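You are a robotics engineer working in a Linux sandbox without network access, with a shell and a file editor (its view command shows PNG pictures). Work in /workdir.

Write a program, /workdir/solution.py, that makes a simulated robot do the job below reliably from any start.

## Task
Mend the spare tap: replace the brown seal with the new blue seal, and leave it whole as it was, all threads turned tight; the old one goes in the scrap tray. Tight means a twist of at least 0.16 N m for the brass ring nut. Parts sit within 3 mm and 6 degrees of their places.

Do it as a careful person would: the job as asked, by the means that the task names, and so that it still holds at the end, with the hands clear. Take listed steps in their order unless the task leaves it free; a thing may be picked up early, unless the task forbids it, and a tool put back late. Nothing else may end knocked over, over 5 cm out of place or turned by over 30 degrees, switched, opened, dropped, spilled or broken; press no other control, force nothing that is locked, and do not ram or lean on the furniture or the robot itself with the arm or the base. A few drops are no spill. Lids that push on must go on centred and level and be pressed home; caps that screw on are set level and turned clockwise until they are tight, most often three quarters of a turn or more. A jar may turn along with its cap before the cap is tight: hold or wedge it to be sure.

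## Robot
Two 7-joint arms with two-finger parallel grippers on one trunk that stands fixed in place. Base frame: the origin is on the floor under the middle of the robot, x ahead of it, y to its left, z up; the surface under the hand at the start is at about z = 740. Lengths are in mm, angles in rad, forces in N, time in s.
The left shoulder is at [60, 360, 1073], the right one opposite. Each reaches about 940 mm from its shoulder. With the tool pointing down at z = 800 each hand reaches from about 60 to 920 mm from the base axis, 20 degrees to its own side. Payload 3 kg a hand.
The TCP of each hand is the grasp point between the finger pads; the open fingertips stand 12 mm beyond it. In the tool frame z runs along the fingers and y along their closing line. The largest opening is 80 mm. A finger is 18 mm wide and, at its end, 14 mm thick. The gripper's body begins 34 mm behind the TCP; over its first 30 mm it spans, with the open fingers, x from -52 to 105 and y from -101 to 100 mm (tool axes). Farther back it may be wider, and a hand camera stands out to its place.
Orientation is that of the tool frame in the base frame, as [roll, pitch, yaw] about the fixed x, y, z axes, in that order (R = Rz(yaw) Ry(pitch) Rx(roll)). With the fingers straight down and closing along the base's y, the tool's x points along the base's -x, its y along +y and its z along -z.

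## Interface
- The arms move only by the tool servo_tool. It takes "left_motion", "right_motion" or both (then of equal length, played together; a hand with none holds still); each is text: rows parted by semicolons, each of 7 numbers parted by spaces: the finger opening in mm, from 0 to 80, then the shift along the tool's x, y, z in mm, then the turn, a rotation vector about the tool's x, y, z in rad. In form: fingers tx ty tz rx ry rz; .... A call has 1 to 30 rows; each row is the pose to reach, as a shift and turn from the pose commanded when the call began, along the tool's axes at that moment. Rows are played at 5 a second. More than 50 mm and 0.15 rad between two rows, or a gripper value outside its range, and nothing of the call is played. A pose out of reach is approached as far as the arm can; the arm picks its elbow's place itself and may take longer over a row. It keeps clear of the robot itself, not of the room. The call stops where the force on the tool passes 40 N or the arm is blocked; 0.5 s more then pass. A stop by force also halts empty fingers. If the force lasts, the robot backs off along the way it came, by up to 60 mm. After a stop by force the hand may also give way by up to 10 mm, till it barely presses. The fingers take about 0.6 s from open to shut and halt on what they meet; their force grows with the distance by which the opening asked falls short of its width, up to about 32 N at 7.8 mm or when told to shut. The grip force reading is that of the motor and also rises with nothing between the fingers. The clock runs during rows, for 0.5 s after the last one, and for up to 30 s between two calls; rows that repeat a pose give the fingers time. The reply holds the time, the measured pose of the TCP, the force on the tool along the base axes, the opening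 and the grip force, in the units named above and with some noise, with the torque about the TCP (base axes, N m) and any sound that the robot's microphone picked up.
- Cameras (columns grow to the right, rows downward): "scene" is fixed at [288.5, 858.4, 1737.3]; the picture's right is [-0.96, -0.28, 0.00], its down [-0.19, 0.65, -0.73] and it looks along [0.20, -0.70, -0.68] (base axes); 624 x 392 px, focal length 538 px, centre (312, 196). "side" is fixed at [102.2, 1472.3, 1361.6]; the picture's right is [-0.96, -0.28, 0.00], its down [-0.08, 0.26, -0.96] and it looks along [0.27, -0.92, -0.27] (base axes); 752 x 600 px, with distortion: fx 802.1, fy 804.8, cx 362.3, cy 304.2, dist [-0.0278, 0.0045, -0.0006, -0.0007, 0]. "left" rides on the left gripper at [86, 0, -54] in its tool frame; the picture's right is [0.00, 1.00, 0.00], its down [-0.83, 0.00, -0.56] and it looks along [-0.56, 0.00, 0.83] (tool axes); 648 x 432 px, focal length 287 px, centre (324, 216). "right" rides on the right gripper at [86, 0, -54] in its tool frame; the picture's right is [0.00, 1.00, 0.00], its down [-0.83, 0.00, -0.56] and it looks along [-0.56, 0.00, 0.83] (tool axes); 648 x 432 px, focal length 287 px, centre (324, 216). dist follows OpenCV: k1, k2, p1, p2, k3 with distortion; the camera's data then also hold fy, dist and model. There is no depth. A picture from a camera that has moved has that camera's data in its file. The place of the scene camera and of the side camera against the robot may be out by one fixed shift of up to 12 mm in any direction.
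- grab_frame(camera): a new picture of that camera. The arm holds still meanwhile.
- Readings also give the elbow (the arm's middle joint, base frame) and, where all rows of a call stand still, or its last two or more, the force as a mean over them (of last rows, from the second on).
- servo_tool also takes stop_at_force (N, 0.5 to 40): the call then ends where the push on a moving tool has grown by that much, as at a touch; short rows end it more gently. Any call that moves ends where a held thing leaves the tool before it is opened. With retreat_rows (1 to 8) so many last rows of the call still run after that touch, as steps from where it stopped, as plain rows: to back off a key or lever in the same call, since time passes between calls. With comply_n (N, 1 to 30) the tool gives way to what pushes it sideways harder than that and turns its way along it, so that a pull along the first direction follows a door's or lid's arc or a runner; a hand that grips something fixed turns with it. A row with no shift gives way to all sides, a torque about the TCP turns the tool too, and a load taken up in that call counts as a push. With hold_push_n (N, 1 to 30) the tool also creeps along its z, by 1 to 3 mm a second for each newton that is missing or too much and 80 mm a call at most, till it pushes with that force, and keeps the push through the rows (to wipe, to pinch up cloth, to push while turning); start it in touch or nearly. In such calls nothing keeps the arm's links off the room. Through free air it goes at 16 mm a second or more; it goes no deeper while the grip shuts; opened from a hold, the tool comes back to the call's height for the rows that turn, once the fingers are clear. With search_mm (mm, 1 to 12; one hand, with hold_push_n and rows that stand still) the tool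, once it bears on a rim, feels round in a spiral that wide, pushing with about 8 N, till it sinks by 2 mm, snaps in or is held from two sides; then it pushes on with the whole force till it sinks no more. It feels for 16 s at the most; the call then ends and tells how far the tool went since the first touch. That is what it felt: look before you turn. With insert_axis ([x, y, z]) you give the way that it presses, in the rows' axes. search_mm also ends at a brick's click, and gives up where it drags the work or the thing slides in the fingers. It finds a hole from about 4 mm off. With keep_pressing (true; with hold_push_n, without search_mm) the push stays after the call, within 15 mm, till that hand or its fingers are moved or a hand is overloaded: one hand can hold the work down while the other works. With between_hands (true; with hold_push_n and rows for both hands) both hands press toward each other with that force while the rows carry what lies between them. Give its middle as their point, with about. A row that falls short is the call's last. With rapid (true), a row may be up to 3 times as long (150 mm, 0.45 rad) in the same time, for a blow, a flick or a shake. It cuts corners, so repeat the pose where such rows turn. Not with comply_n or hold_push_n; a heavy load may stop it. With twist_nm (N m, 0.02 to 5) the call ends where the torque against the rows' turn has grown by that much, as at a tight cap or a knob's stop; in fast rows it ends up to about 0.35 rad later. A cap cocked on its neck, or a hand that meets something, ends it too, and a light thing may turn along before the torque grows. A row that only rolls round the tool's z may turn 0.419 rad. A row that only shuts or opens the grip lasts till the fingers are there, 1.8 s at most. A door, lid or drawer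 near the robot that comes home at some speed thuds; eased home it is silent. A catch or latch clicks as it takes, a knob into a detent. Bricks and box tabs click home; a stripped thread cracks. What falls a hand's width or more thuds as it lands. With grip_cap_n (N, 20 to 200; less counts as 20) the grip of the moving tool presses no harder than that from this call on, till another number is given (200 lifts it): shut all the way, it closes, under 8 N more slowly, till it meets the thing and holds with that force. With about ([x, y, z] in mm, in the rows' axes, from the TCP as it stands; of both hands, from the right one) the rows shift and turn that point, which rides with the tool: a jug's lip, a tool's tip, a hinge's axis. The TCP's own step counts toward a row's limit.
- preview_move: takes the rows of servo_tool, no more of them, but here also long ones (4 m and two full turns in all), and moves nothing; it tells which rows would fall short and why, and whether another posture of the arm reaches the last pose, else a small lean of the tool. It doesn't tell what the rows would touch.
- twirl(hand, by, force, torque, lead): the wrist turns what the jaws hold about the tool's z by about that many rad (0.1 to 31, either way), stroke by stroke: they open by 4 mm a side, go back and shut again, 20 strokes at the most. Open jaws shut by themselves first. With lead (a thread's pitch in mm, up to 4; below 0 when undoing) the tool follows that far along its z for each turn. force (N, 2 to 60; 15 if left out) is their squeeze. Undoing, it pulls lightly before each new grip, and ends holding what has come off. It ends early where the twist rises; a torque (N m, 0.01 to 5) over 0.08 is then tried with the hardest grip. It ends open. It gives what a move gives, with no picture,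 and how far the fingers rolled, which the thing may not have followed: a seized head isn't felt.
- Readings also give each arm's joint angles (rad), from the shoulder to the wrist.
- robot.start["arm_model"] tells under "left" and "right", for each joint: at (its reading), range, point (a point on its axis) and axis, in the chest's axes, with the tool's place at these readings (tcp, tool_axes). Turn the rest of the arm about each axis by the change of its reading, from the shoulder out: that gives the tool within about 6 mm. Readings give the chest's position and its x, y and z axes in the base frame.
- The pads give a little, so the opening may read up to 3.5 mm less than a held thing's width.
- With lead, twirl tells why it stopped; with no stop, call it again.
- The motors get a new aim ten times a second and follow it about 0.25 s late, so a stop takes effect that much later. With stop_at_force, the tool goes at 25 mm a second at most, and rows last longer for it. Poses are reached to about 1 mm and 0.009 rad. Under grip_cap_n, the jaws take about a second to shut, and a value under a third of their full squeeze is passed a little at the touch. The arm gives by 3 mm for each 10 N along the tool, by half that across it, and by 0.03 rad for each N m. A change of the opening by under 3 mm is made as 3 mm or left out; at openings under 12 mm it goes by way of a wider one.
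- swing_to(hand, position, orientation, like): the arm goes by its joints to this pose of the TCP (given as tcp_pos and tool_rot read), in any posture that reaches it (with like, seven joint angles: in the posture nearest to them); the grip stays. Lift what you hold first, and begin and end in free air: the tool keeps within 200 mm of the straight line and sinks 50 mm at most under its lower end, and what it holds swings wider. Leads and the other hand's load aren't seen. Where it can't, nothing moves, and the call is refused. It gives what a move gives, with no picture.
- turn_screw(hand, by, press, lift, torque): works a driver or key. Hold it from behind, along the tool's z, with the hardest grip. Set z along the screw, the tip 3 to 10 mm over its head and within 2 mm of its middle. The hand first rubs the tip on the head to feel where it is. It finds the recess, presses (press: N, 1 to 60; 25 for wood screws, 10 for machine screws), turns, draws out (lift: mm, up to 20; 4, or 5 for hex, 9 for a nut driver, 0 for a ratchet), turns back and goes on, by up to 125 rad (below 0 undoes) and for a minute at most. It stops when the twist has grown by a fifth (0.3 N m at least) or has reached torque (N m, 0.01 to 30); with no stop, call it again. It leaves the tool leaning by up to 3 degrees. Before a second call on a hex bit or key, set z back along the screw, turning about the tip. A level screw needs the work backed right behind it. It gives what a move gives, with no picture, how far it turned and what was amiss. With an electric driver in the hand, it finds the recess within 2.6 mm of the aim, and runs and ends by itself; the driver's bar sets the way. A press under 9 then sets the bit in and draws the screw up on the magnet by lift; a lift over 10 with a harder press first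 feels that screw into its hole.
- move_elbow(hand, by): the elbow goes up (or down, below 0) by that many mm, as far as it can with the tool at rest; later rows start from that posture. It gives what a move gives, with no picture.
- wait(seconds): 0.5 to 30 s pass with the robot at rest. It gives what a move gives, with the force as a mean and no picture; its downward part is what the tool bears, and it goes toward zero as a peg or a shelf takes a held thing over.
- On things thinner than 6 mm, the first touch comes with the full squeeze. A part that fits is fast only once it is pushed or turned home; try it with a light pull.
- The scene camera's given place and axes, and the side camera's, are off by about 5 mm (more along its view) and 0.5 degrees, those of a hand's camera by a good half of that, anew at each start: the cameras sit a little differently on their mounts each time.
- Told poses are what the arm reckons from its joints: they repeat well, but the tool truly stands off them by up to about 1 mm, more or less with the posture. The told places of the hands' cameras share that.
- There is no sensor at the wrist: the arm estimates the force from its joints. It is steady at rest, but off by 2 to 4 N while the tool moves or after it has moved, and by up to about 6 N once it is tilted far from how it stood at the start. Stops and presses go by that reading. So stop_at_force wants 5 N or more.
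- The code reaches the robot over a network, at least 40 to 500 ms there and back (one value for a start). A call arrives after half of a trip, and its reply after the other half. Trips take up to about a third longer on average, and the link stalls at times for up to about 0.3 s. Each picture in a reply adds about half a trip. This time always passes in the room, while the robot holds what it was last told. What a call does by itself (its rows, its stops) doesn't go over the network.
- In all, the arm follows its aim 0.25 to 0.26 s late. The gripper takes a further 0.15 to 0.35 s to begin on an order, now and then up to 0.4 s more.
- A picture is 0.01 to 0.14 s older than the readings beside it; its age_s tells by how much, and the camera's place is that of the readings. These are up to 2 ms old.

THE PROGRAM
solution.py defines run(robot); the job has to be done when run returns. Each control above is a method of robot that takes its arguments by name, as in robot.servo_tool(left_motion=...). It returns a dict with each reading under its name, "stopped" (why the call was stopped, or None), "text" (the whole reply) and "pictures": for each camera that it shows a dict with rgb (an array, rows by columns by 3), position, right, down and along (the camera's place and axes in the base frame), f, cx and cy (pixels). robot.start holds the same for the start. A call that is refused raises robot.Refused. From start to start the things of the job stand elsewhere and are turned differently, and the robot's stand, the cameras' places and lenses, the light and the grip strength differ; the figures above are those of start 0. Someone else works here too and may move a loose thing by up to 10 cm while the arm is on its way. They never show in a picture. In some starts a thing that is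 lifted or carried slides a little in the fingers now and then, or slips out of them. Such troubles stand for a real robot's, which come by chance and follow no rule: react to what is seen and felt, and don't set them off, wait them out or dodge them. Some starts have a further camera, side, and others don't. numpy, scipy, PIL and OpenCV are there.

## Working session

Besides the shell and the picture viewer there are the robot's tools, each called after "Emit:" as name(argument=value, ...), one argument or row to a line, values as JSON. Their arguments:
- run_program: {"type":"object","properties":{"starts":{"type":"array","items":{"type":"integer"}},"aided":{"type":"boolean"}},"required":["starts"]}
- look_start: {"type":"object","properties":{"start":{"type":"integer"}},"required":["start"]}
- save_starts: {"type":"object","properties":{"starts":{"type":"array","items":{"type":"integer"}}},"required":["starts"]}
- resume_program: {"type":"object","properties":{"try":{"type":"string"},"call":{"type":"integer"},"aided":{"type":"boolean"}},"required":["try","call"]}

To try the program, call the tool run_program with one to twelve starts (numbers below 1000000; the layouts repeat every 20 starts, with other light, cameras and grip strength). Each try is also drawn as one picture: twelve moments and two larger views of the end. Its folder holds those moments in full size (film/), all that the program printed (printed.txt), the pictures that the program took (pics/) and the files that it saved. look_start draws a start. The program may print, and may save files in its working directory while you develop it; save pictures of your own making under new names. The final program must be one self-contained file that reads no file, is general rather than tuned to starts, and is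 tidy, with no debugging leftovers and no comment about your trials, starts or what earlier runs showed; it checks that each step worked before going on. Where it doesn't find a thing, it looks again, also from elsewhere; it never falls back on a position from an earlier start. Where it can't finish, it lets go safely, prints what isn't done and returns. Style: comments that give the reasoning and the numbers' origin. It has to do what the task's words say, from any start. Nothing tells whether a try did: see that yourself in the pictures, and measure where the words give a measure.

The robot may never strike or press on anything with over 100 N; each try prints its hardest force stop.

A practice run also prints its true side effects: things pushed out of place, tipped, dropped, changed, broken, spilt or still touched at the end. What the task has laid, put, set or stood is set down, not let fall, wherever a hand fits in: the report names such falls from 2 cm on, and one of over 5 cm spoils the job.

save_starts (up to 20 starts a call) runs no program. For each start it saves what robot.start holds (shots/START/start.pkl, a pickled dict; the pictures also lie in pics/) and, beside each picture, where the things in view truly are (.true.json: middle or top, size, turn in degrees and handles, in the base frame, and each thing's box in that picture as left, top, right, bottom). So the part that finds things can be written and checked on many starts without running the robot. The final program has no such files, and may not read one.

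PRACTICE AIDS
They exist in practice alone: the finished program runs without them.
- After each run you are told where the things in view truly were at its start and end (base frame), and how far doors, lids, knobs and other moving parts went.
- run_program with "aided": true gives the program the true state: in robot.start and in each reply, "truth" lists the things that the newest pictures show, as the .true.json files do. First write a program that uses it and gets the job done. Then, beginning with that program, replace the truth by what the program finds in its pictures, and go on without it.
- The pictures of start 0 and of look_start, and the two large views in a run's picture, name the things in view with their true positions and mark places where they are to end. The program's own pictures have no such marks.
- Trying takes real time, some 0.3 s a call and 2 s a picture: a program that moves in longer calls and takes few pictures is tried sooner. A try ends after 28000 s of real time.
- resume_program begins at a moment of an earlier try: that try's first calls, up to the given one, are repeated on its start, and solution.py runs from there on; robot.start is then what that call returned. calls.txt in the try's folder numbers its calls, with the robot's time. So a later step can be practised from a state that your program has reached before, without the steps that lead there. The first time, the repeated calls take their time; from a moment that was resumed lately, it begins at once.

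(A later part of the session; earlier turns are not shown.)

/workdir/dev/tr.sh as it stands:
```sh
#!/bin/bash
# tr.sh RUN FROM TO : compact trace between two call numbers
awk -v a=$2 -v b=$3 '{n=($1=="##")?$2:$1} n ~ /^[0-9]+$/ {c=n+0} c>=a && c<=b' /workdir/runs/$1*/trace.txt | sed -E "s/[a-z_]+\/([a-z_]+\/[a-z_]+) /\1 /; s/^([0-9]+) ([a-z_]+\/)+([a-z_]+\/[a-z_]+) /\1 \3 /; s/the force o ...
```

```bash
cd /workdir; dev/tr.sh 065_start3 450 466 170;  dev/tr.sh 065_start3 157 176 170; head -12 runs/065_start3/printed.txt; head -14 runs/065_start5/printed.txt
```

```text
450 pick_up/travel r t1074 [-110.8 41. 778.1] [30. 0.2 0.2] F [0.7 0.6 1.3] gap 69.5 E200,-104,1219 
451 grasp/feel r t1076 [-110.6 40.8 753.9] [29.9 0.1 0.2] F [1. -0.3 0.1] gap 69.5 E204,-98,1204 {f8} 
452 grasp/fingers r t1078 [-110.6 40.8 753.9] [29.9 0.1 0.2] F [1.1 0.1 0.2] gap 22.8 E204,-98,1204 
453 pick_up/rise r t1081 [-110.2 40.5 944.9] [29.9 0.1 0.2] F [1.1 0.2 1.1] gap 22.8 E164,-146,1297 
454 put_on_new_seal/travel r t1085 [0.7 -0.3 944.2] [-89.8 -0.3 0.2] F [0.1 0. -0.4] gap 22.8 E226,-115,1211 
455 carry/travel r t1086 [0.8 -0.4 900.9] [-90.1 -0.2 0.1] F [0.8 0.9 0.7] gap 22.8 E229,-110,1196 
456 lower/feel r t1088 [0.3 0.4 880.9] [-90.1 -0.2 0.1] F [0.4 0.5 0.3] gap 40.8 E232,-107,1187 {f6} 
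Trying to put on the blue seal: the blue seal missed the stem.
457 let_go l t1089 [-205.6 380.3 1079.3] [-0. 0.1 20. ] F [0.7 -0.9 -1.3] gap 56.0 E87,370,1398 {'by': 300} 
458 put_aside/rise r t1090 [-0. -0.2 944.7] [-90.1 -0.2 0.1] F [0.1 0.9 -0.2] gap 22.5 E225,-115,1212 
459 put_aside/travel r t1094 [-320.1 -259.6 944.3] [-51.8 -0. 0.2] F [1.5 0.3 -0.4] gap 22.5 E-65,-211,1334 
460 put_aside/travel r t1095 [-320.5 -260. 830.2] [-51.9 -0.2 0.1] F [0.9 0.5 1.4] gap 22.5 E92,-259,1382 
461 put_aside/feel r t1100 [-320.5 -259.4 765.5] [-51.9 -0.3 0.1] F [0.6 -0.2 -0.4] gap 0.0 E158,-200,1340 {f6} r22 the held thing left the tool; the commanded pose is no
462 feel/fingers r t1101 [-320.4 -259.3 765.6] [-51.9 -0.3 0.1] F [0.3 0. 0. ] gap 0.0 E158,-200,1340 
Trying to put on the blue seal: the blue seal slipped out of the fingers.
463 let_go l t1102 [-205.6 380.3 1079.3] [0. 0.1 20. ] F [1. -0.5 -2.1] gap 56.0 E86,370,1397 {'by': 300} 
464 let_go/fingers r t1104 [-320.4 -259.3 765.6] [-51.9 -0.3 0.1] F [0.3 -0.2 0.1] gap 76.5 E158,-200,1340 
465 let_go/rise r t1107 [-320.8 -258.8 944.7] [-51.9 -0.2 0.1] F [-0.2 -0.3 1.1] gap 76.5 E-64,-223,1342 
466 let_go r t1109 [-320.6 -259.2 945.2] [-51.9 -0.2 0.1] F [1.2 0.3 0.4] gap 76.5 E-30,-337,1385 {'by': 300} 
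157 look_round/view PIC right
 @157 handle at [-354. -286. 767.] err [0.1 0.3 0.2] lean 174/175 head 37/38 score 0.65
158 hover/rise r t406 [-322.1 -320.6 944.7] [130.2 0.4 3.1] F [1.7 -0.7 0.4] gap 58.0 E-62,-89,1208 
159 hover/travel r t411 [-351.7 -287.6 944.7] [-31. -0.4 0.6] F [0.6 0.4 -0.3] gap 58.0 E-96,-79,1138 
160 hover/travel r t413 [-355.4 -283.6 945. ] [-53.1 -0.6 -0.1] F [1.9 0.6 -0.7] gap 58.0 E-104,-84,1135 
161 turn_up/travel r t414 [-356.1 -283.4 812.9] [-53. -0.2 -30.1] F [-0.4 0.7 -1.3] gap 58.0 E-185,-144,1079 
162 grasp/feel r t418 [-355.8 -283.7 773.1] [-52.9 -0.3 -30. ] F [0.9 1. -0.1] gap 58.0 E-165,-124,1080 {f8} 
163 grasp/fingers r t420 [-355.7 -283.5 773.1] [-52.9 -0.4 -30. ] F [1.2 0.9 -0.3] gap 37.5 E-165,-124,1080 
164 turn_up/rise r t421 [-356.6 -283.8 804.8] [-52.9 -0.4 -30. ] F [0.1 1.1 -1.7] gap 37.5 E-173,-133,1099 
165 turn_up/travel r t425 [-355.9 -283.4 805.2] [-53.1 -0.3 56. ] F [-0.1 -0.3 -0.6] gap 37.5 E222,-116,1217 
166 turn_up/feel r t429 [-355.9 -283.7 762.4] [-53.2 -0.3 56. ] F [0.5 -1.7 3. ] gap 37.5 E243,-116,1190 {f6} 
167 turn_up/fingers r t430 [-356. -283.7 761.4] [-53.2 -0.3 56. ] F [0.2 -0.3 0.3] gap 77.5 E243,-116,1190 
168 fetch/turn_up r t432 [-329.8 -319.3 766.1] [-53.2 -0.3 56. ] F [0.4 0.6 -1.4] gap 77.5 E273,-136,1178 
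169 turn_up/rise r t435 [-328.7 -319.6 944.6] [-53.2 -0.3 55.8] F [1.8 -0.3 -0.6] gap 77.5 E194,-133,1266 
170 overview/travel r t437 [-135. -280.3 1083.7] [-0.1 -0.1 26.3] F [-0.9 -2.6 -0.5] gap 77.5 E192,-143,1278 
171 overview/view PIC right
172 look_down/travel r t440 [-345.7 -249.5 990.4] [21.6 0.3 21.9] F [0.5 -1.2 0.4] gap 77.5 E-46,-93,1231 
173 look_down/view PIC right
174 look_round/travel r t472 [-413.5 -290.6 930.1] [22.9 0. 5.9] F [-0.3 -0.2 1.8] gap 77.5 E-140,-103,1049 
Trying to take off the handle: the right hand cannot reach its goal.
175 let_go l t473 [-205.6 379.8 1079.9] [0.1 0.1 19.9] F [1. -1. -0.1] gap 80.0 E87,363,1398 {'by': 300} 
176 let_go/rise r t474 [-413.6 -290.3 944.6] [22.9 0.1 5.9] F [-0.9 0.6 0. ] gap 77.5 E-143,-104,1072 
  DROP @37 handle take_off/park/travel [-14. -29. 944.]
Trying to take off the handle: the handle slipped out of the fingers.
  @54 handle at [-120. -114.  758.] err [ 1.7  0.7 -0.9] lean 88/90 head -109/-110 score 0.61
  @75 handle at [-352. -288.  758.] err [-0.6  0.7 -2.3] lean 90/90 head 38/38 score 0.58
  @94 handle at [-342. -278.  740.] err [-0.2 -0.3  0.3] lean 0/0 head 82/83 score 0.55
  @115 handle at [-296. -293.  740.] err [-0.8  0.5  0.3] lean 0/0 head 129/129 score 0.59
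Trying to take off the handle: the handle slipped out of the fingers.
  @136 handle at [-227. -291.  767.] err [1.3 0.7 1.1] lean 173/175 head 39/38 score 0.65
  @157 handle at [-354. -286.  767.] err [0.1 0.3 0.2] lean 174/175 head 37/38 score 0.65
Trying to take off the handle: the right hand cannot reach its goal.
  @186 handle at [-356. -279.  758.] err [-0.2  0.8 -1.2] lean 90/90 head 33/32 score 0.58
  @206 handle at [-341. -272.  740.] err [-0.2 -0.5  0.3] lean 0/0 head 96/97 score 0.62
  DROP @37 handle take_off/park/travel [-109. -233.  945.]
Trying to take off the handle: the handle slipped out of the fingers.
  @50 handle at [-110. -236.  740.] err [ 0.5 -0.4  0.3] lean 0/0 head -90/-90 score 0.64
Trying to take off the handle: the handle slipped out of the fingers.
  @74 handle at [-129. -357.  740.] err [-0.6  0.9  0.3] lean 0/0 head -34/-34 score 0.74
  @95 handle at [-305. -299.  740.] err [ 1.2 -0.2  0.3] lean 0/0 head 109/110 score 0.56
Trying to take off the ring nut: the ring nut slipped out of the fingers.
  @176 ring nut at [  0.   0. 849.] err [0.2 0.2 0.3] lean 2/0 head 0/26 score 0.63
  DROP @195 ring nut take_off/park/travel [-25. -28. 945.]
Trying to take off the ring nut: the ring nut slipped out of the fingers.
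  @213 ring nut at [-104. -140.  740.] err [0.6 1.2 0.5] lean 0/0 head 0/-45 score 0.74
  DROP @233 slip ring fetch/draw_off/rise [  0.   0. 930.]
Trying to take off the slip ring: the slip ring slipped out of the fingers.
  @249 slip ring at [  0.   1. 843.] err [-0.3 -2.2  6.2] lean 37/2 head -24/-85 score 0.51
```

```bash
cd /workdir; dev/tr.sh 065_start5 50 64 170;  dev/tr.sh 065_start3 115 127 170
```

```text
50 look_round/view PIC right
 @50 handle at [-110. -236. 740.] err [0.5 -0.4 0.3] lean 0/0 head -90/-90 score 0.64
51 hover/rise r t79 [-112.3 -287.5 945.2] [87.4 -0.2 3.4] F [0. 0.5 -2.6] gap 57.2 E166,-375,1382 
52 hover/travel r t80 [-110.3 -236.1 945.3] [89.8 -0.3 0.1] F [-1. -0.2 -2.4] gap 57.2 E167,-367,1381 
53 pick_up/travel r t81 [-109.4 -236.8 810. ] [89.8 -0.3 0.1] F [0.7 -0.7 -1. ] gap 57.2 E258,-397,1329 
54 pick_up/view PIC right
55 pick_up/travel r t82 [-109.5 -236.7 783.4] [89.7 -0.3 -0. ] F [2.3 1.6 -1.7] gap 57.2 E275,-399,1316 
56 grasp/feel r t84 [-109. -236.9 758.8] [89.7 -0.3 -0. ] F [0.5 -0.4 -2.5] gap 57.2 E291,-399,1300 {f8} 
57 grasp/fingers r t86 [-109. -236.7 758.9] [89.8 -0.3 0. ] F [0.7 -0.5 -2.7] gap 37.8 E291,-399,1300 
58 pick_up/rise r t88 [-109.9 -236.8 944.1] [89.8 -0.3 0. ] F [0.6 1.2 -1.2] gap 37.8 E169,-368,1381 
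59 park/travel r t90 [-150.8 -319.9 945.7] [89.8 -0.4 0. ] F [-0.4 1.5 -2.3] gap 37.8 E136,-368,1389 
60 check_load/view PIC right
 load handle moved [0. 0. 0.] axis [0. 0.1] head -90.6 score 0.60 base z 926.8 ERR [0.2 -0.7 0.1] true tilt 0 yaw -90.0
61 carry/travel r t92 [-150. -320.4 783.3] [89.7 -0.1 0. ] F [-0.3 1.1 -0.4] gap 0.0 E249,-426,1329 r5 the held thing left the tool; the commanded pose is now the measure
62 travel/fingers r t93 [-150.1 -320.1 783.7] [89.8 -0.3 0. ] F [-0.7 1.9 -0.1] gap 0.0 E249,-426,1329 
Trying to take off the handle: the handle slipped out of the fingers.
63 let_go l t94 [-205.3 479.9 1079.9] [0.1 -0.1 19.9] F [0.9 -2.5 0. ] gap 79.9 E87,364,1397 {'by': 300} 
64 let_go/fingers r t96 [-150.1 -320.1 783.7] [89.8 -0.3 0. ] F [-0.6 2.1 -0.3] gap 75.6 E249,-426,1329 
115 look_round/view PIC right
 @115 handle at [-296. -293. 740.] err [-0.8 0.5 0.3] lean 0/0 head 129/129 score 0.59
116 hover/rise r t329 [-288.6 -341. 944.8] [96.4 0.2 3.1] F [0.5 1.5 -0.4] gap 57.8 E-8,-120,1284 
117 hover/travel r t334 [-295.6 -292.3 944.8] [-50.6 -0.1 0.1] F [1.8 0.4 -0.8] gap 57.8 E-28,-58,1163 
118 pick_up/travel r t335 [-296. -292.2 809.1] [-50.5 -0.1 0.3] F [0.5 -0.4 0.3] gap 57.8 E3,-45,1138 
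119 pick_up/view PIC right
120 pick_up/travel r t337 [-295.9 -292.5 782.9] [-50.4 -0.1 0.2] F [0.7 1. -0.1] gap 57.8 E13,-41,1130 
121 grasp/feel r t339 [-294.8 -291.5 758.7] [-50.4 -0.1 0.2] F [0.5 0.7 -0.1] gap 57.8 E21,-39,1118 {f8} 
122 grasp/fingers r t341 [-295.3 -292. 758.6] [-50.4 -0.1 0.2] F [0.4 -0.1 0. ] gap 37.8 E21,-39,1118 
123 pick_up/rise r t343 [-295.8 -292.4 872.2] [-50.4 -0.1 0.1] F [1.2 -0.4 -1.5] gap 0.0 E-17,-53,1153 r7 the held thing left the tool; the commanded pose is now the meas
124 rise/fingers r t344 [-295.7 -292.4 872.2] [-50.4 -0.1 0.2] F [1.1 -0.1 -1.3] gap 0.0 E-15,-53,1155 
Trying to take off the handle: the handle slipped out of the fingers.
125 let_go l t345 [-205.7 379.7 1079.9] [0.1 0.1 19.9] F [-0.6 -2.2 -0.9] gap 80.0 E87,363,1398 {'by': 300} 
126 let_go/fingers r t347 [-295.8 -292.5 872.2] [-50.4 -0.1 0.2] F [1.2 -0.1 -1.3] gap 76.2 E-15,-53,1155 
127 let_go/rise r t348 [-296. -292.7 945. ] [-50.4 -0.1 0.1] F [0.9 0.9 0.1] gap 76.2 E-29,-59,1165 
```

```bash
cd /workdir && wc -l src/*.py && cat src/a_head.py src/b_vision.py
```

```text
  175 src/a_head.py
  202 src/b_vision.py
  229 src/c_find.py
  265 src/d_hand.py
  738 src/e_job.py
 1609 total
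"""Mend the spare tap: strip it down, swap the brown seal for the blue one, and rebuild it.

From the bottom up the tap is: flange, seal, spout sleeve, slip ring, ring nut, dome and handle.
All of them are threaded on a brass post, which ends in a thin stem. The right hand does the work;
the left one takes the old seal to the tray, which lies on its side. Things are found with the
hand cameras, and each step is checked by sight, touch, grip width or sound before the next.

Lengths are in mm, forces in N and angles in degrees, unless a name says otherwise.
"""
from collections import namedtuple
from functools import partial

import cv2
import numpy as np
from scipy import ndimage
from scipy.optimize import least_squares
from scipy.spatial import KDTree
from scipy.spatial.transform import Rotation

UP = np.array([0.0, 0.0, 1.0])
FLAT = np.array([1.0, 1.0, 0.0])


def unit(vector):
    return vector / np.linalg.norm(vector)


def level(heading):
    """A level frame whose x points along a heading."""
    return Rotation.from_euler('z', heading, degrees=True).as_matrix()


def leaning(heading, angle):
    """The same frame with its x dipped by an angle."""
    return Rotation.from_euler('ZY', [heading, angle], degrees=True).as_matrix()


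def toward(heading):
    return level(heading)[:, 0]


def heading_of(vector):
    return np.degrees(np.arctan2(vector[1], vector[0]))


def nearest_turn(angle, near, period=360):
    """The angle, give or take whole periods, that lies nearest to another."""
    return near + (angle - near + period / 2) % period - period / 2


def apart(one, other):
    """Distance as seen from above."""
    return np.linalg.norm((one - other) * FLAT, axis=-1)


def at_height(point, z):
    return point * FLAT + z * UP


class Pose(namedtuple('Pose', 'base frame score', defaults=(np.eye(3), 0.0))):
    """The middle of a part's underside, its frame (x along its lever or tube, z along its
    axis), and how well a picture bore that out."""

    @property
    def axis(self):
        return self.frame[:, 2]

    @property
    def heading(self):
        return heading_of(self.frame[:, 0])

    @property
    def lean(self):
        return np.degrees(np.arccos(np.clip(self.axis[2], -1, 1)))

    def at(self, x, y, z):
        """A point that is given in the part's frame."""
        return self.base + self.frame @ [x, y, z]

    def turned(self, point, turn):
        """Turned about a point by a rotation vector in degrees."""
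        matrix = Rotation.from_rotvec(turn, degrees=True).as_matrix()
        return Pose(point + matrix @ (self.base - point), matrix @ self.frame)


class Trouble(Exception):
    """A step did not work; it may be tried again."""


class Slip(Trouble):
    """A part has left the fingers at this pose."""

    def __init__(self, part, pose):
        super().__init__(f'the {part.name} slipped out of the fingers')
        self.part, self.pose = part, pose


# --------------------------------------------------------------------------
# The tap and its bench. These are the parts' own sizes, not their places.
# --------------------------------------------------------------------------

TABLE = 740.0               # given by the task
BLOCK_TOP = TABLE + 35      # the tap's wooden block, 145 along the lever and 100 across
POST_TOP = TABLE + 115      # the post is 40 thick
STEM_TOP = TABLE + 143      # the stem is 8 thick
PEG_PLATE = TABLE + 12      # the spout's parking peg is as thick as the post ...
PEG_TOP = TABLE + 46        # ... and stands on a plate of 110 by 80
RAILS = TABLE + 12          # the rest that the new seal comes on
TRAY_FLOOR, TRAY_RIM, TRAY_SIZE = TABLE + 4, TABLE + 22, (100, 130)
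CLEAR = TABLE + 205         # at this height of the TCP any held part passes over the stem
PITCH = 1.5                 # of the nut's thread, which is three turns long

# circles: radius, height over the underside, and the arc that can be seen (0 faces the camera).
# rods: straight edges (radius 0) or tubes, from one point to another in the part's frame.
# mouths: radius and height of openings that are seen only from the top (1) or the underside (-1).
Shape = namedtuple('Shape', 'circles rods mouths', defaults=((), ()))


def on_side(radius, height, rods=(), mouths=()):
    """The looks of a cylinder that lies on its side: two rims and the flanks between them."""
    rims = [(radius, 0, 0, 75), (radius, height, 0, 75)]
    return Shape(rims, [((0, 0, 0), (0, 0, height), radius), *rods], mouths)


# seat: height of the underside on the finished tap; slack: how far above that it may come to
# rest before it is pushed or turned home; hold: height of the TCP over the underside; width: what
# the grip reads; face: radius and height of a circle on its top that shows its colour; shape,
# below, beside: its looks upright, upside down and on its side (a ring needs only the first).
Part = namedtuple('Part', 'name seat slack hold width colour face shape below beside',
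                  defaults=(None, None))

LEVER = [((30, side, 24.2), (85, side, 33.6), 0) for side in (-8, 8)]
LEVER_EDGE = [((24, 7, 20.5), (56, 7, 26), 2.7), ((58, 7, 26.3), (90, 7, 31.8), 2.7)]
TUBE = [((35, 0, 30.3), (140, 0, 68), 9.5)]

HANDLE = Part(
    'handle', TABLE + 129, 4, 19, 37.5, 'grey', (11, 28),
    Shape([(5.75, 28, 0, 180), (16, 28, 0, 180), (19, 24.75, 30, 180)], LEVER),
    Shape([(19, 0, 0, 180), (4.8, 0, 0, 180)], LEVER), on_side(19, 26, LEVER_EDGE))
DOME = Part(
    'dome', TABLE + 104, 3.5, 16, 56.2, 'grey', (16, 24),
    Shape([(26, 21.5, 0, 180), (7.5, 24.4, 0, 180), (28.5, 0, 0, 60)]),
    Shape([(28.5, 0, 0, 180), (26, 0, 0, 180), (7.5, 21, 60, 180)]),
    on_side(28, 22, mouths=[(7.5, 24.4, 1), (26, 0, -1)]))
NUT = Part(
    'ring nut', TABLE + 104, 7.5, 16, 48.8, 'brown', (17, 17),
    Shape([(24.5, 17.2, 0, 180), (9, 16.6, 0, 180), (24.8, 0, 0, 60)]),
    Shape([(24.8, 0, 0, 180), (20.5, 0, 0, 180), (9, 12, 0, 180)]),
    on_side(24.8, 17, mouths=[(9, 17, 1), (20.5, 0, -1)]))
SPOUT = Part(
    'spout', TABLE + 59, 2.5, 40, 18.7, 'grey', (23.5, 37),
    Shape([(25.5, 35.5, 0, 180), (21.7, 36, 0, 180), (20.7, 35, 0, 180)], TUBE),
    Shape([(25.5, 0, 0, 180), (21, 0, 0, 180)], TUBE), on_side(25.5, 37, TUBE * 2))
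SLIP_RING = Part('slip ring', TABLE + 96, 6, 14, 49.5, 'grey', (23, 8), Shape(
    [(25, 8, 0, 180), (21, 8, 0, 180), (25.5, 0.5, 0, 60), (21, 0.5, 130, 180)]))
OLD_SEAL = Part('brown seal', TABLE + 51, 2, 14, 49.5, 'brown', (23.3, 8), Shape(
    [(25.3, 6.5, 90, 180), (21.3, 7, 0, 90), (25.3, 1.5, 0, 90), (21.3, 1.5, 90, 180)]))
NEW_SEAL = OLD_SEAL._replace(name='blue seal', colour='blue')
SEALS = (OLD_SEAL, NEW_SEAL)
SQUASHED = 22.7             # what the grip reads on a seal with nothing inside it
SLEEVE = 50.5               # and on the spout's sleeve
TUBE_GRIP = 62              # the spout is held this far out, where its tube clears the block

ASKEW, TOPPLED = 12, 35     # leans beyond which a part is not lying flat, or not standing at all

PLATE = [(-35, -39.5, 12), (75, -39.5, 12), (75, 39.5, 12), (-35, 39.5, 12)]
PEG = Shape([(17.1, 46, 0, 180)], [(PLATE[k - 1], PLATE[k], 0) for k in range(4)])

# What the hand camera sees down the held sleeve: the far side of its lower rim, which shows its
# tilt (counted twice, being short), and the top of the peg or the post, measured from the table.
HELD_SPOUT = SPOUT.shape._replace(circles=SPOUT.shape.circles + [(20.7, 1, 120, 180)] * 2)
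PEG_END = Shape([(17.1, 46, 60, 180)])
POST_END = Shape([(14, 116, 60, 180), (19.5, 115.5, 90, 180)])


# --------------------------------------------------------------------------
# Vision: every part is round, so it is found by fitting its circular edges.
# --------------------------------------------------------------------------

FINE, COARSE = 0.8, 1.6     # blur in px for measuring an edge and for finding it
EDGE_FLOOR = 0.3            # gradients below this are wood grain or noise
GRID_LIMIT = 30000          # poses per search, about half a second
SEEN = 0.4                  # a part in plain view scores 0.5 to 0.9, bare wood under 0.3
GLIMPSED = 0.3              # enough for a closer look, or with a colour that nothing else has
PLAIN = 0.55                # no other posture will beat a fit as good as this


class View:
    """One picture of a hand camera, with the camera's corrected pose."""

    def __init__(self, picture, shift, mount):
        self.rgb = np.asarray(picture['rgb'], np.float32)
        self.focal = float(picture['f'])
        self.centre = np.array([picture['cx'], picture['cy']]) - 0.5
        self.told_eye = np.array(picture['position'], float)
        self.told_frame = np.array([picture[k] for k in ('right', 'down', 'along')], float)
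        self.fields = {}
        self.place(shift, mount)

    def place(self, shift, mount):
        """shift: told camera place against the TCP readings (base axes);
        mount: how the camera sits off its mount (3 mm values, 3 rad values)."""
        self.eye = self.told_eye - shift + mount[:3] @ self.told_frame
        self.frame = Rotation.from_rotvec(mount[3:]).as_matrix().T @ self.told_frame

    def project(self, points):
        local = (np.asarray(points, float) - self.eye) @ self.frame.T
        return self.centre + self.focal * local[..., :2] / np.maximum(local[..., 2:], 1.0)

    def on_level(self, pixels, z):
        """Where the rays of these pixels meet the height z."""
        flat = (np.asarray(pixels, float) - self.centre) / self.focal
        rays = flat @ self.frame[:2] + self.frame[2]
        return self.eye + rays * (z - self.eye[2]) / np.minimum(rays[..., 2:], -1e-3)

    def shows(self, points):
        pixels = self.project(points)
        return np.all((pixels > 1) & (pixels < np.array(self.rgb.shape[1::-1]) - 2), axis=-1)

    def edges(self, blur):
        """Colour gradient as (cos 2a, sin 2a, 1) * strength, so that its sign does not matter."""
        if blur not in self.fields:
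            soft = cv2.GaussianBlur(np.sqrt(self.rgb + 8), (0, 0), blur)
            gx, gy = cv2.Sobel(soft, -1, 1, 0) / 8, cv2.Sobel(soft, -1, 0, 1) / 8
            xx, yy, xy = (gx * gx).mean(2), (gy * gy).mean(2), (gx * gy).mean(2)
            self.fields[blur] = np.dstack([xx - yy, 2 * xy, xx + yy])
        return self.fields[blur]

    def crossing(self, points, tangents):
        """Pixels of points on an edge, and the edge's normals in the picture."""
        pixels = self.project(points)
        along = self.project(points + 0.1 * tangents) - pixels
        along /= np.linalg.norm(along, axis=-1, keepdims=True) + 1e-9
        return pixels, along[..., ::-1] * [1, -1]

    def support(self, points, tangents, blur=FINE, floor=EDGE_FLOOR):
        """Per point: 1 on a clear edge of the right direction, 0 on a blank, -1 on one across."""
        pixels, normals = self.crossing(points, tangents)
        field = sample(self.edges(blur), pixels)
        return across(field, normals) / (field[..., 2] + floor ** 2)

    def nearest_edge(self, pixels, normals, reach):
        """Per point: the distance in pixels to the best edge along its normal, and its merit."""
        steps = np.arange(-reach - 0.5, reach + 0.6, 0.5)
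        field = sample(self.edges(FINE), pixels[:, None] + steps[:, None] * normals[:, None])
        power = np.sqrt(np.maximum(across(field, normals[:, None]), 0))
        before, here, after = power[:, :-2], power[:, 1:-1], power[:, 2:]
        merit = ((here >= before) & (here > after)) * here / (here + EDGE_FLOOR)
        merit /= 1 + (steps[1:-1] / reach) ** 2
        vertex = 0.25 * (before - after) / np.minimum(before - 2 * here + after, -1e-6)
        best = np.arange(len(merit)), merit.argmax(1)
        return np.c_[steps[1:-1][best[1]] + np.clip(vertex[best], -0.25, 0.25), merit[best]]

    def colour(self, points):
        return np.median(sample(self.rgb, self.project(points[self.shows(points)])), axis=0)


def sample(image, pixels):
    """Bilinear look-up for any array of pixels (remap wants them as a small 2-D grid)."""
    flat = pixels.reshape(-1, 2).astype(np.float32)
    grid = np.vstack([flat, np.zeros((1024 - len(flat) % 1024, 2), np.float32)])
    values = cv2.remap(image, grid.reshape(-1, 1024, 2), None, cv2.INTER_LINEAR)
    return values.reshape(-1, image.shape[2])[:len(flat)].reshape(*pixels.shape[:-1], -1)


def across(field, normals):
    nx, ny = normals[..., 0], normals[..., 1]
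    return field[..., 0] * (nx * nx - ny * ny) + field[..., 1] * 2 * nx * ny


def outline(shape, pose, eye):
    """Points (from the pose's base) and tangents of the edges that an eye there sees, and
    whether each point follows a spin about the axis: circles look the same at any spin."""
    axis, eye = pose.axis, eye - pose.base
    near = unit(np.cross(axis, np.cross(eye, axis)) + 1e-6 * pose.frame[:, 0])
    side = np.cross(axis, near)
    points, tangents, spins = [], [], []
    mouths = [(radius, height, 0, 180) for radius, height, end in shape.mouths
              if end * unit(eye - height * axis) @ axis > 0.2]
    for radius, height, first, last in shape.circles + mouths:
        count = max(3, round((last - first) / 180 * (8 + 0.8 * radius)))
        half = np.radians(first + (last - first) * (np.arange(count) + 0.5) / count)
        angle = np.r_[half, -half][:, None]
        points.append(radius * (np.cos(angle) * near + np.sin(angle) * side) + height * axis)
        tangents.append(np.cos(angle) * side - np.sin(angle) * near)
        spins.append(np.zeros(2 * count))
    # All parts are symmetric in y; on one that lies on its side, y is counted upward.
    frame = pose.frame * [1, np.copysign(1, pose.frame[2, 1]), 1]
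    for start, end, radius in shape.rods:
        start, end = frame @ start, frame @ end
        flank = radius * unit(np.cross(end - start, eye - start))
        for offset in (flank, -flank) if radius else (0,):
            points.append(np.linspace(start, end, 14) + offset)
            tangents.append(np.tile(unit(end - start), (14, 1)))
            spins.append(np.ones(14))
    return np.vstack(points), np.vstack(tangents), np.concatenate(spins)


def fit(views, shape, guess, spread, along=np.eye(3), about=None, accept=None):
    """Fit a shape to one or more views; None if no pose passes accept.

    spread holds six half-ranges: shifts along the columns of `along` (mm), tilts about the
    first two columns of `about` (the same, unless given) and a spin about the shape's own axis
    (degrees). A grid over them finds the likely poses, the best few are drawn onto the edges by
    least squares, and the one with most support is returned.
    """
    spread, about = np.array(spread, float), along if about is None else about
    models = [(view, *outline(shape, guess, view.eye)) for view in views]
    pivot = guess.axis * np.mean([circle[1] for circle in shape.circles] or 0)

    def tilts(states):
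        return Rotation.from_rotvec(np.radians(states[:, 3:5]) @ about[:, :2].T).as_matrix()

    def turned(states, vectors, spins):
        angle = np.radians(states[:, 5, None, None]) * spins[:, None]
        if spread[5]:
            round_axis = np.cross(guess.axis, vectors)
            vectors = (vectors + np.sin(angle) * round_axis
                       + (1 - np.cos(angle)) * np.cross(guess.axis, round_axis))
        return vectors @ tilts(states).transpose(0, 2, 1)

    def moved(states, points, spins):
        shifts = guess.base + pivot + states[:, :3] @ along.T
        return turned(states, points - pivot, spins) + shifts[:, None]

    def support(states, blur, floor, every=1):
        total = 0
        for view, *model in models:
            points, tangents, spins = (values[::every] for values in model)
            where = moved(states, points, spins)
            marks = view.support(where, turned(states, tangents, spins), blur, floor)
            total += marks.sum(1) / np.maximum(view.shows(where).sum(1), 0.7 * len(points))
        return total / len(models)

    def slopes(view, points, tangents, spins, state):
        """Pixels and normals of the outline, and how fast it moves across with each value."""
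        pixels, normals = view.crossing(moved(state[None], points, spins)[0],
                                        turned(state[None], tangents, spins)[0])
        motion = view.project(moved(state + 0.1 * np.eye(6), points, spins)) - pixels
        return pixels, normals, 10 * (motion * normals).sum(-1).T

    def refine(state):
        stiffness = np.diag(1 / np.maximum(spread, 1e-3) ** 2)
        for reach in (3, 2, 1.5, 1.5):
            rows = []
            for model in models:
                pixels, normals, slope = slopes(*model, state)
                rows.append(np.c_[slope, model[0].nearest_edge(pixels, normals, reach)])
            rows = np.vstack(rows)
            slope, miss, merit, step = rows[:, :6], rows[:, 6], rows[:, 7], np.zeros(6)
            for _ in range(4):
                weight = 0.3 * merit / (1 + ((miss - slope @ step) / 0.8) ** 2)
                step = np.linalg.solve(slope.T @ (slope * weight[:, None]) + stiffness,
                                       slope.T @ (weight * miss) - stiffness @ state)
            state = state + step
        return state

    def pose_of(state, score):
        spin = Rotation.from_rotvec(np.radians(state[5]) * guess.axis).as_matrix()
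        return Pose(moved(state[None], np.zeros((1, 3)), np.zeros(1))[0, 0],
                    tilts(state[None])[0] @ spin @ guess.frame, score)

    # Grid steps move the outline by about 2 px, the width of a blurred edge.
    speeds = [np.sqrt((slopes(*model, np.zeros(6))[2] ** 2).mean(0)) for model in models]
    steps = spread * np.max(speeds, axis=0) / 2.0
    while np.prod(2 * np.round(steps) + 1) > GRID_LIMIT:
        steps *= 0.93
    ticks = [np.linspace(-half, half, 2 * count + 1) if count else [0.0]
             for half, count in zip(spread, np.round(steps).astype(int))]
    grid = np.stack(np.meshgrid(*ticks, indexing='ij'), -1)
    states = grid.reshape(-1, 6)
    scores = np.concatenate([support(states[k:k + 4000], COARSE, EDGE_FLOOR / 2, 2)
                             for k in range(0, len(states), 4000)]).reshape(grid.shape[:-1])
    peaks = np.flatnonzero(scores == ndimage.maximum_filter(scores, 3))
    states = np.array([refine(states[k]) for k in peaks[np.argsort(-scores.flat[peaks])[:10]]])
    poses = map(pose_of, states, support(states, FINE, EDGE_FLOOR))
    return max(filter(accept, poses), key=lambda pose: pose.score, default=None)
```

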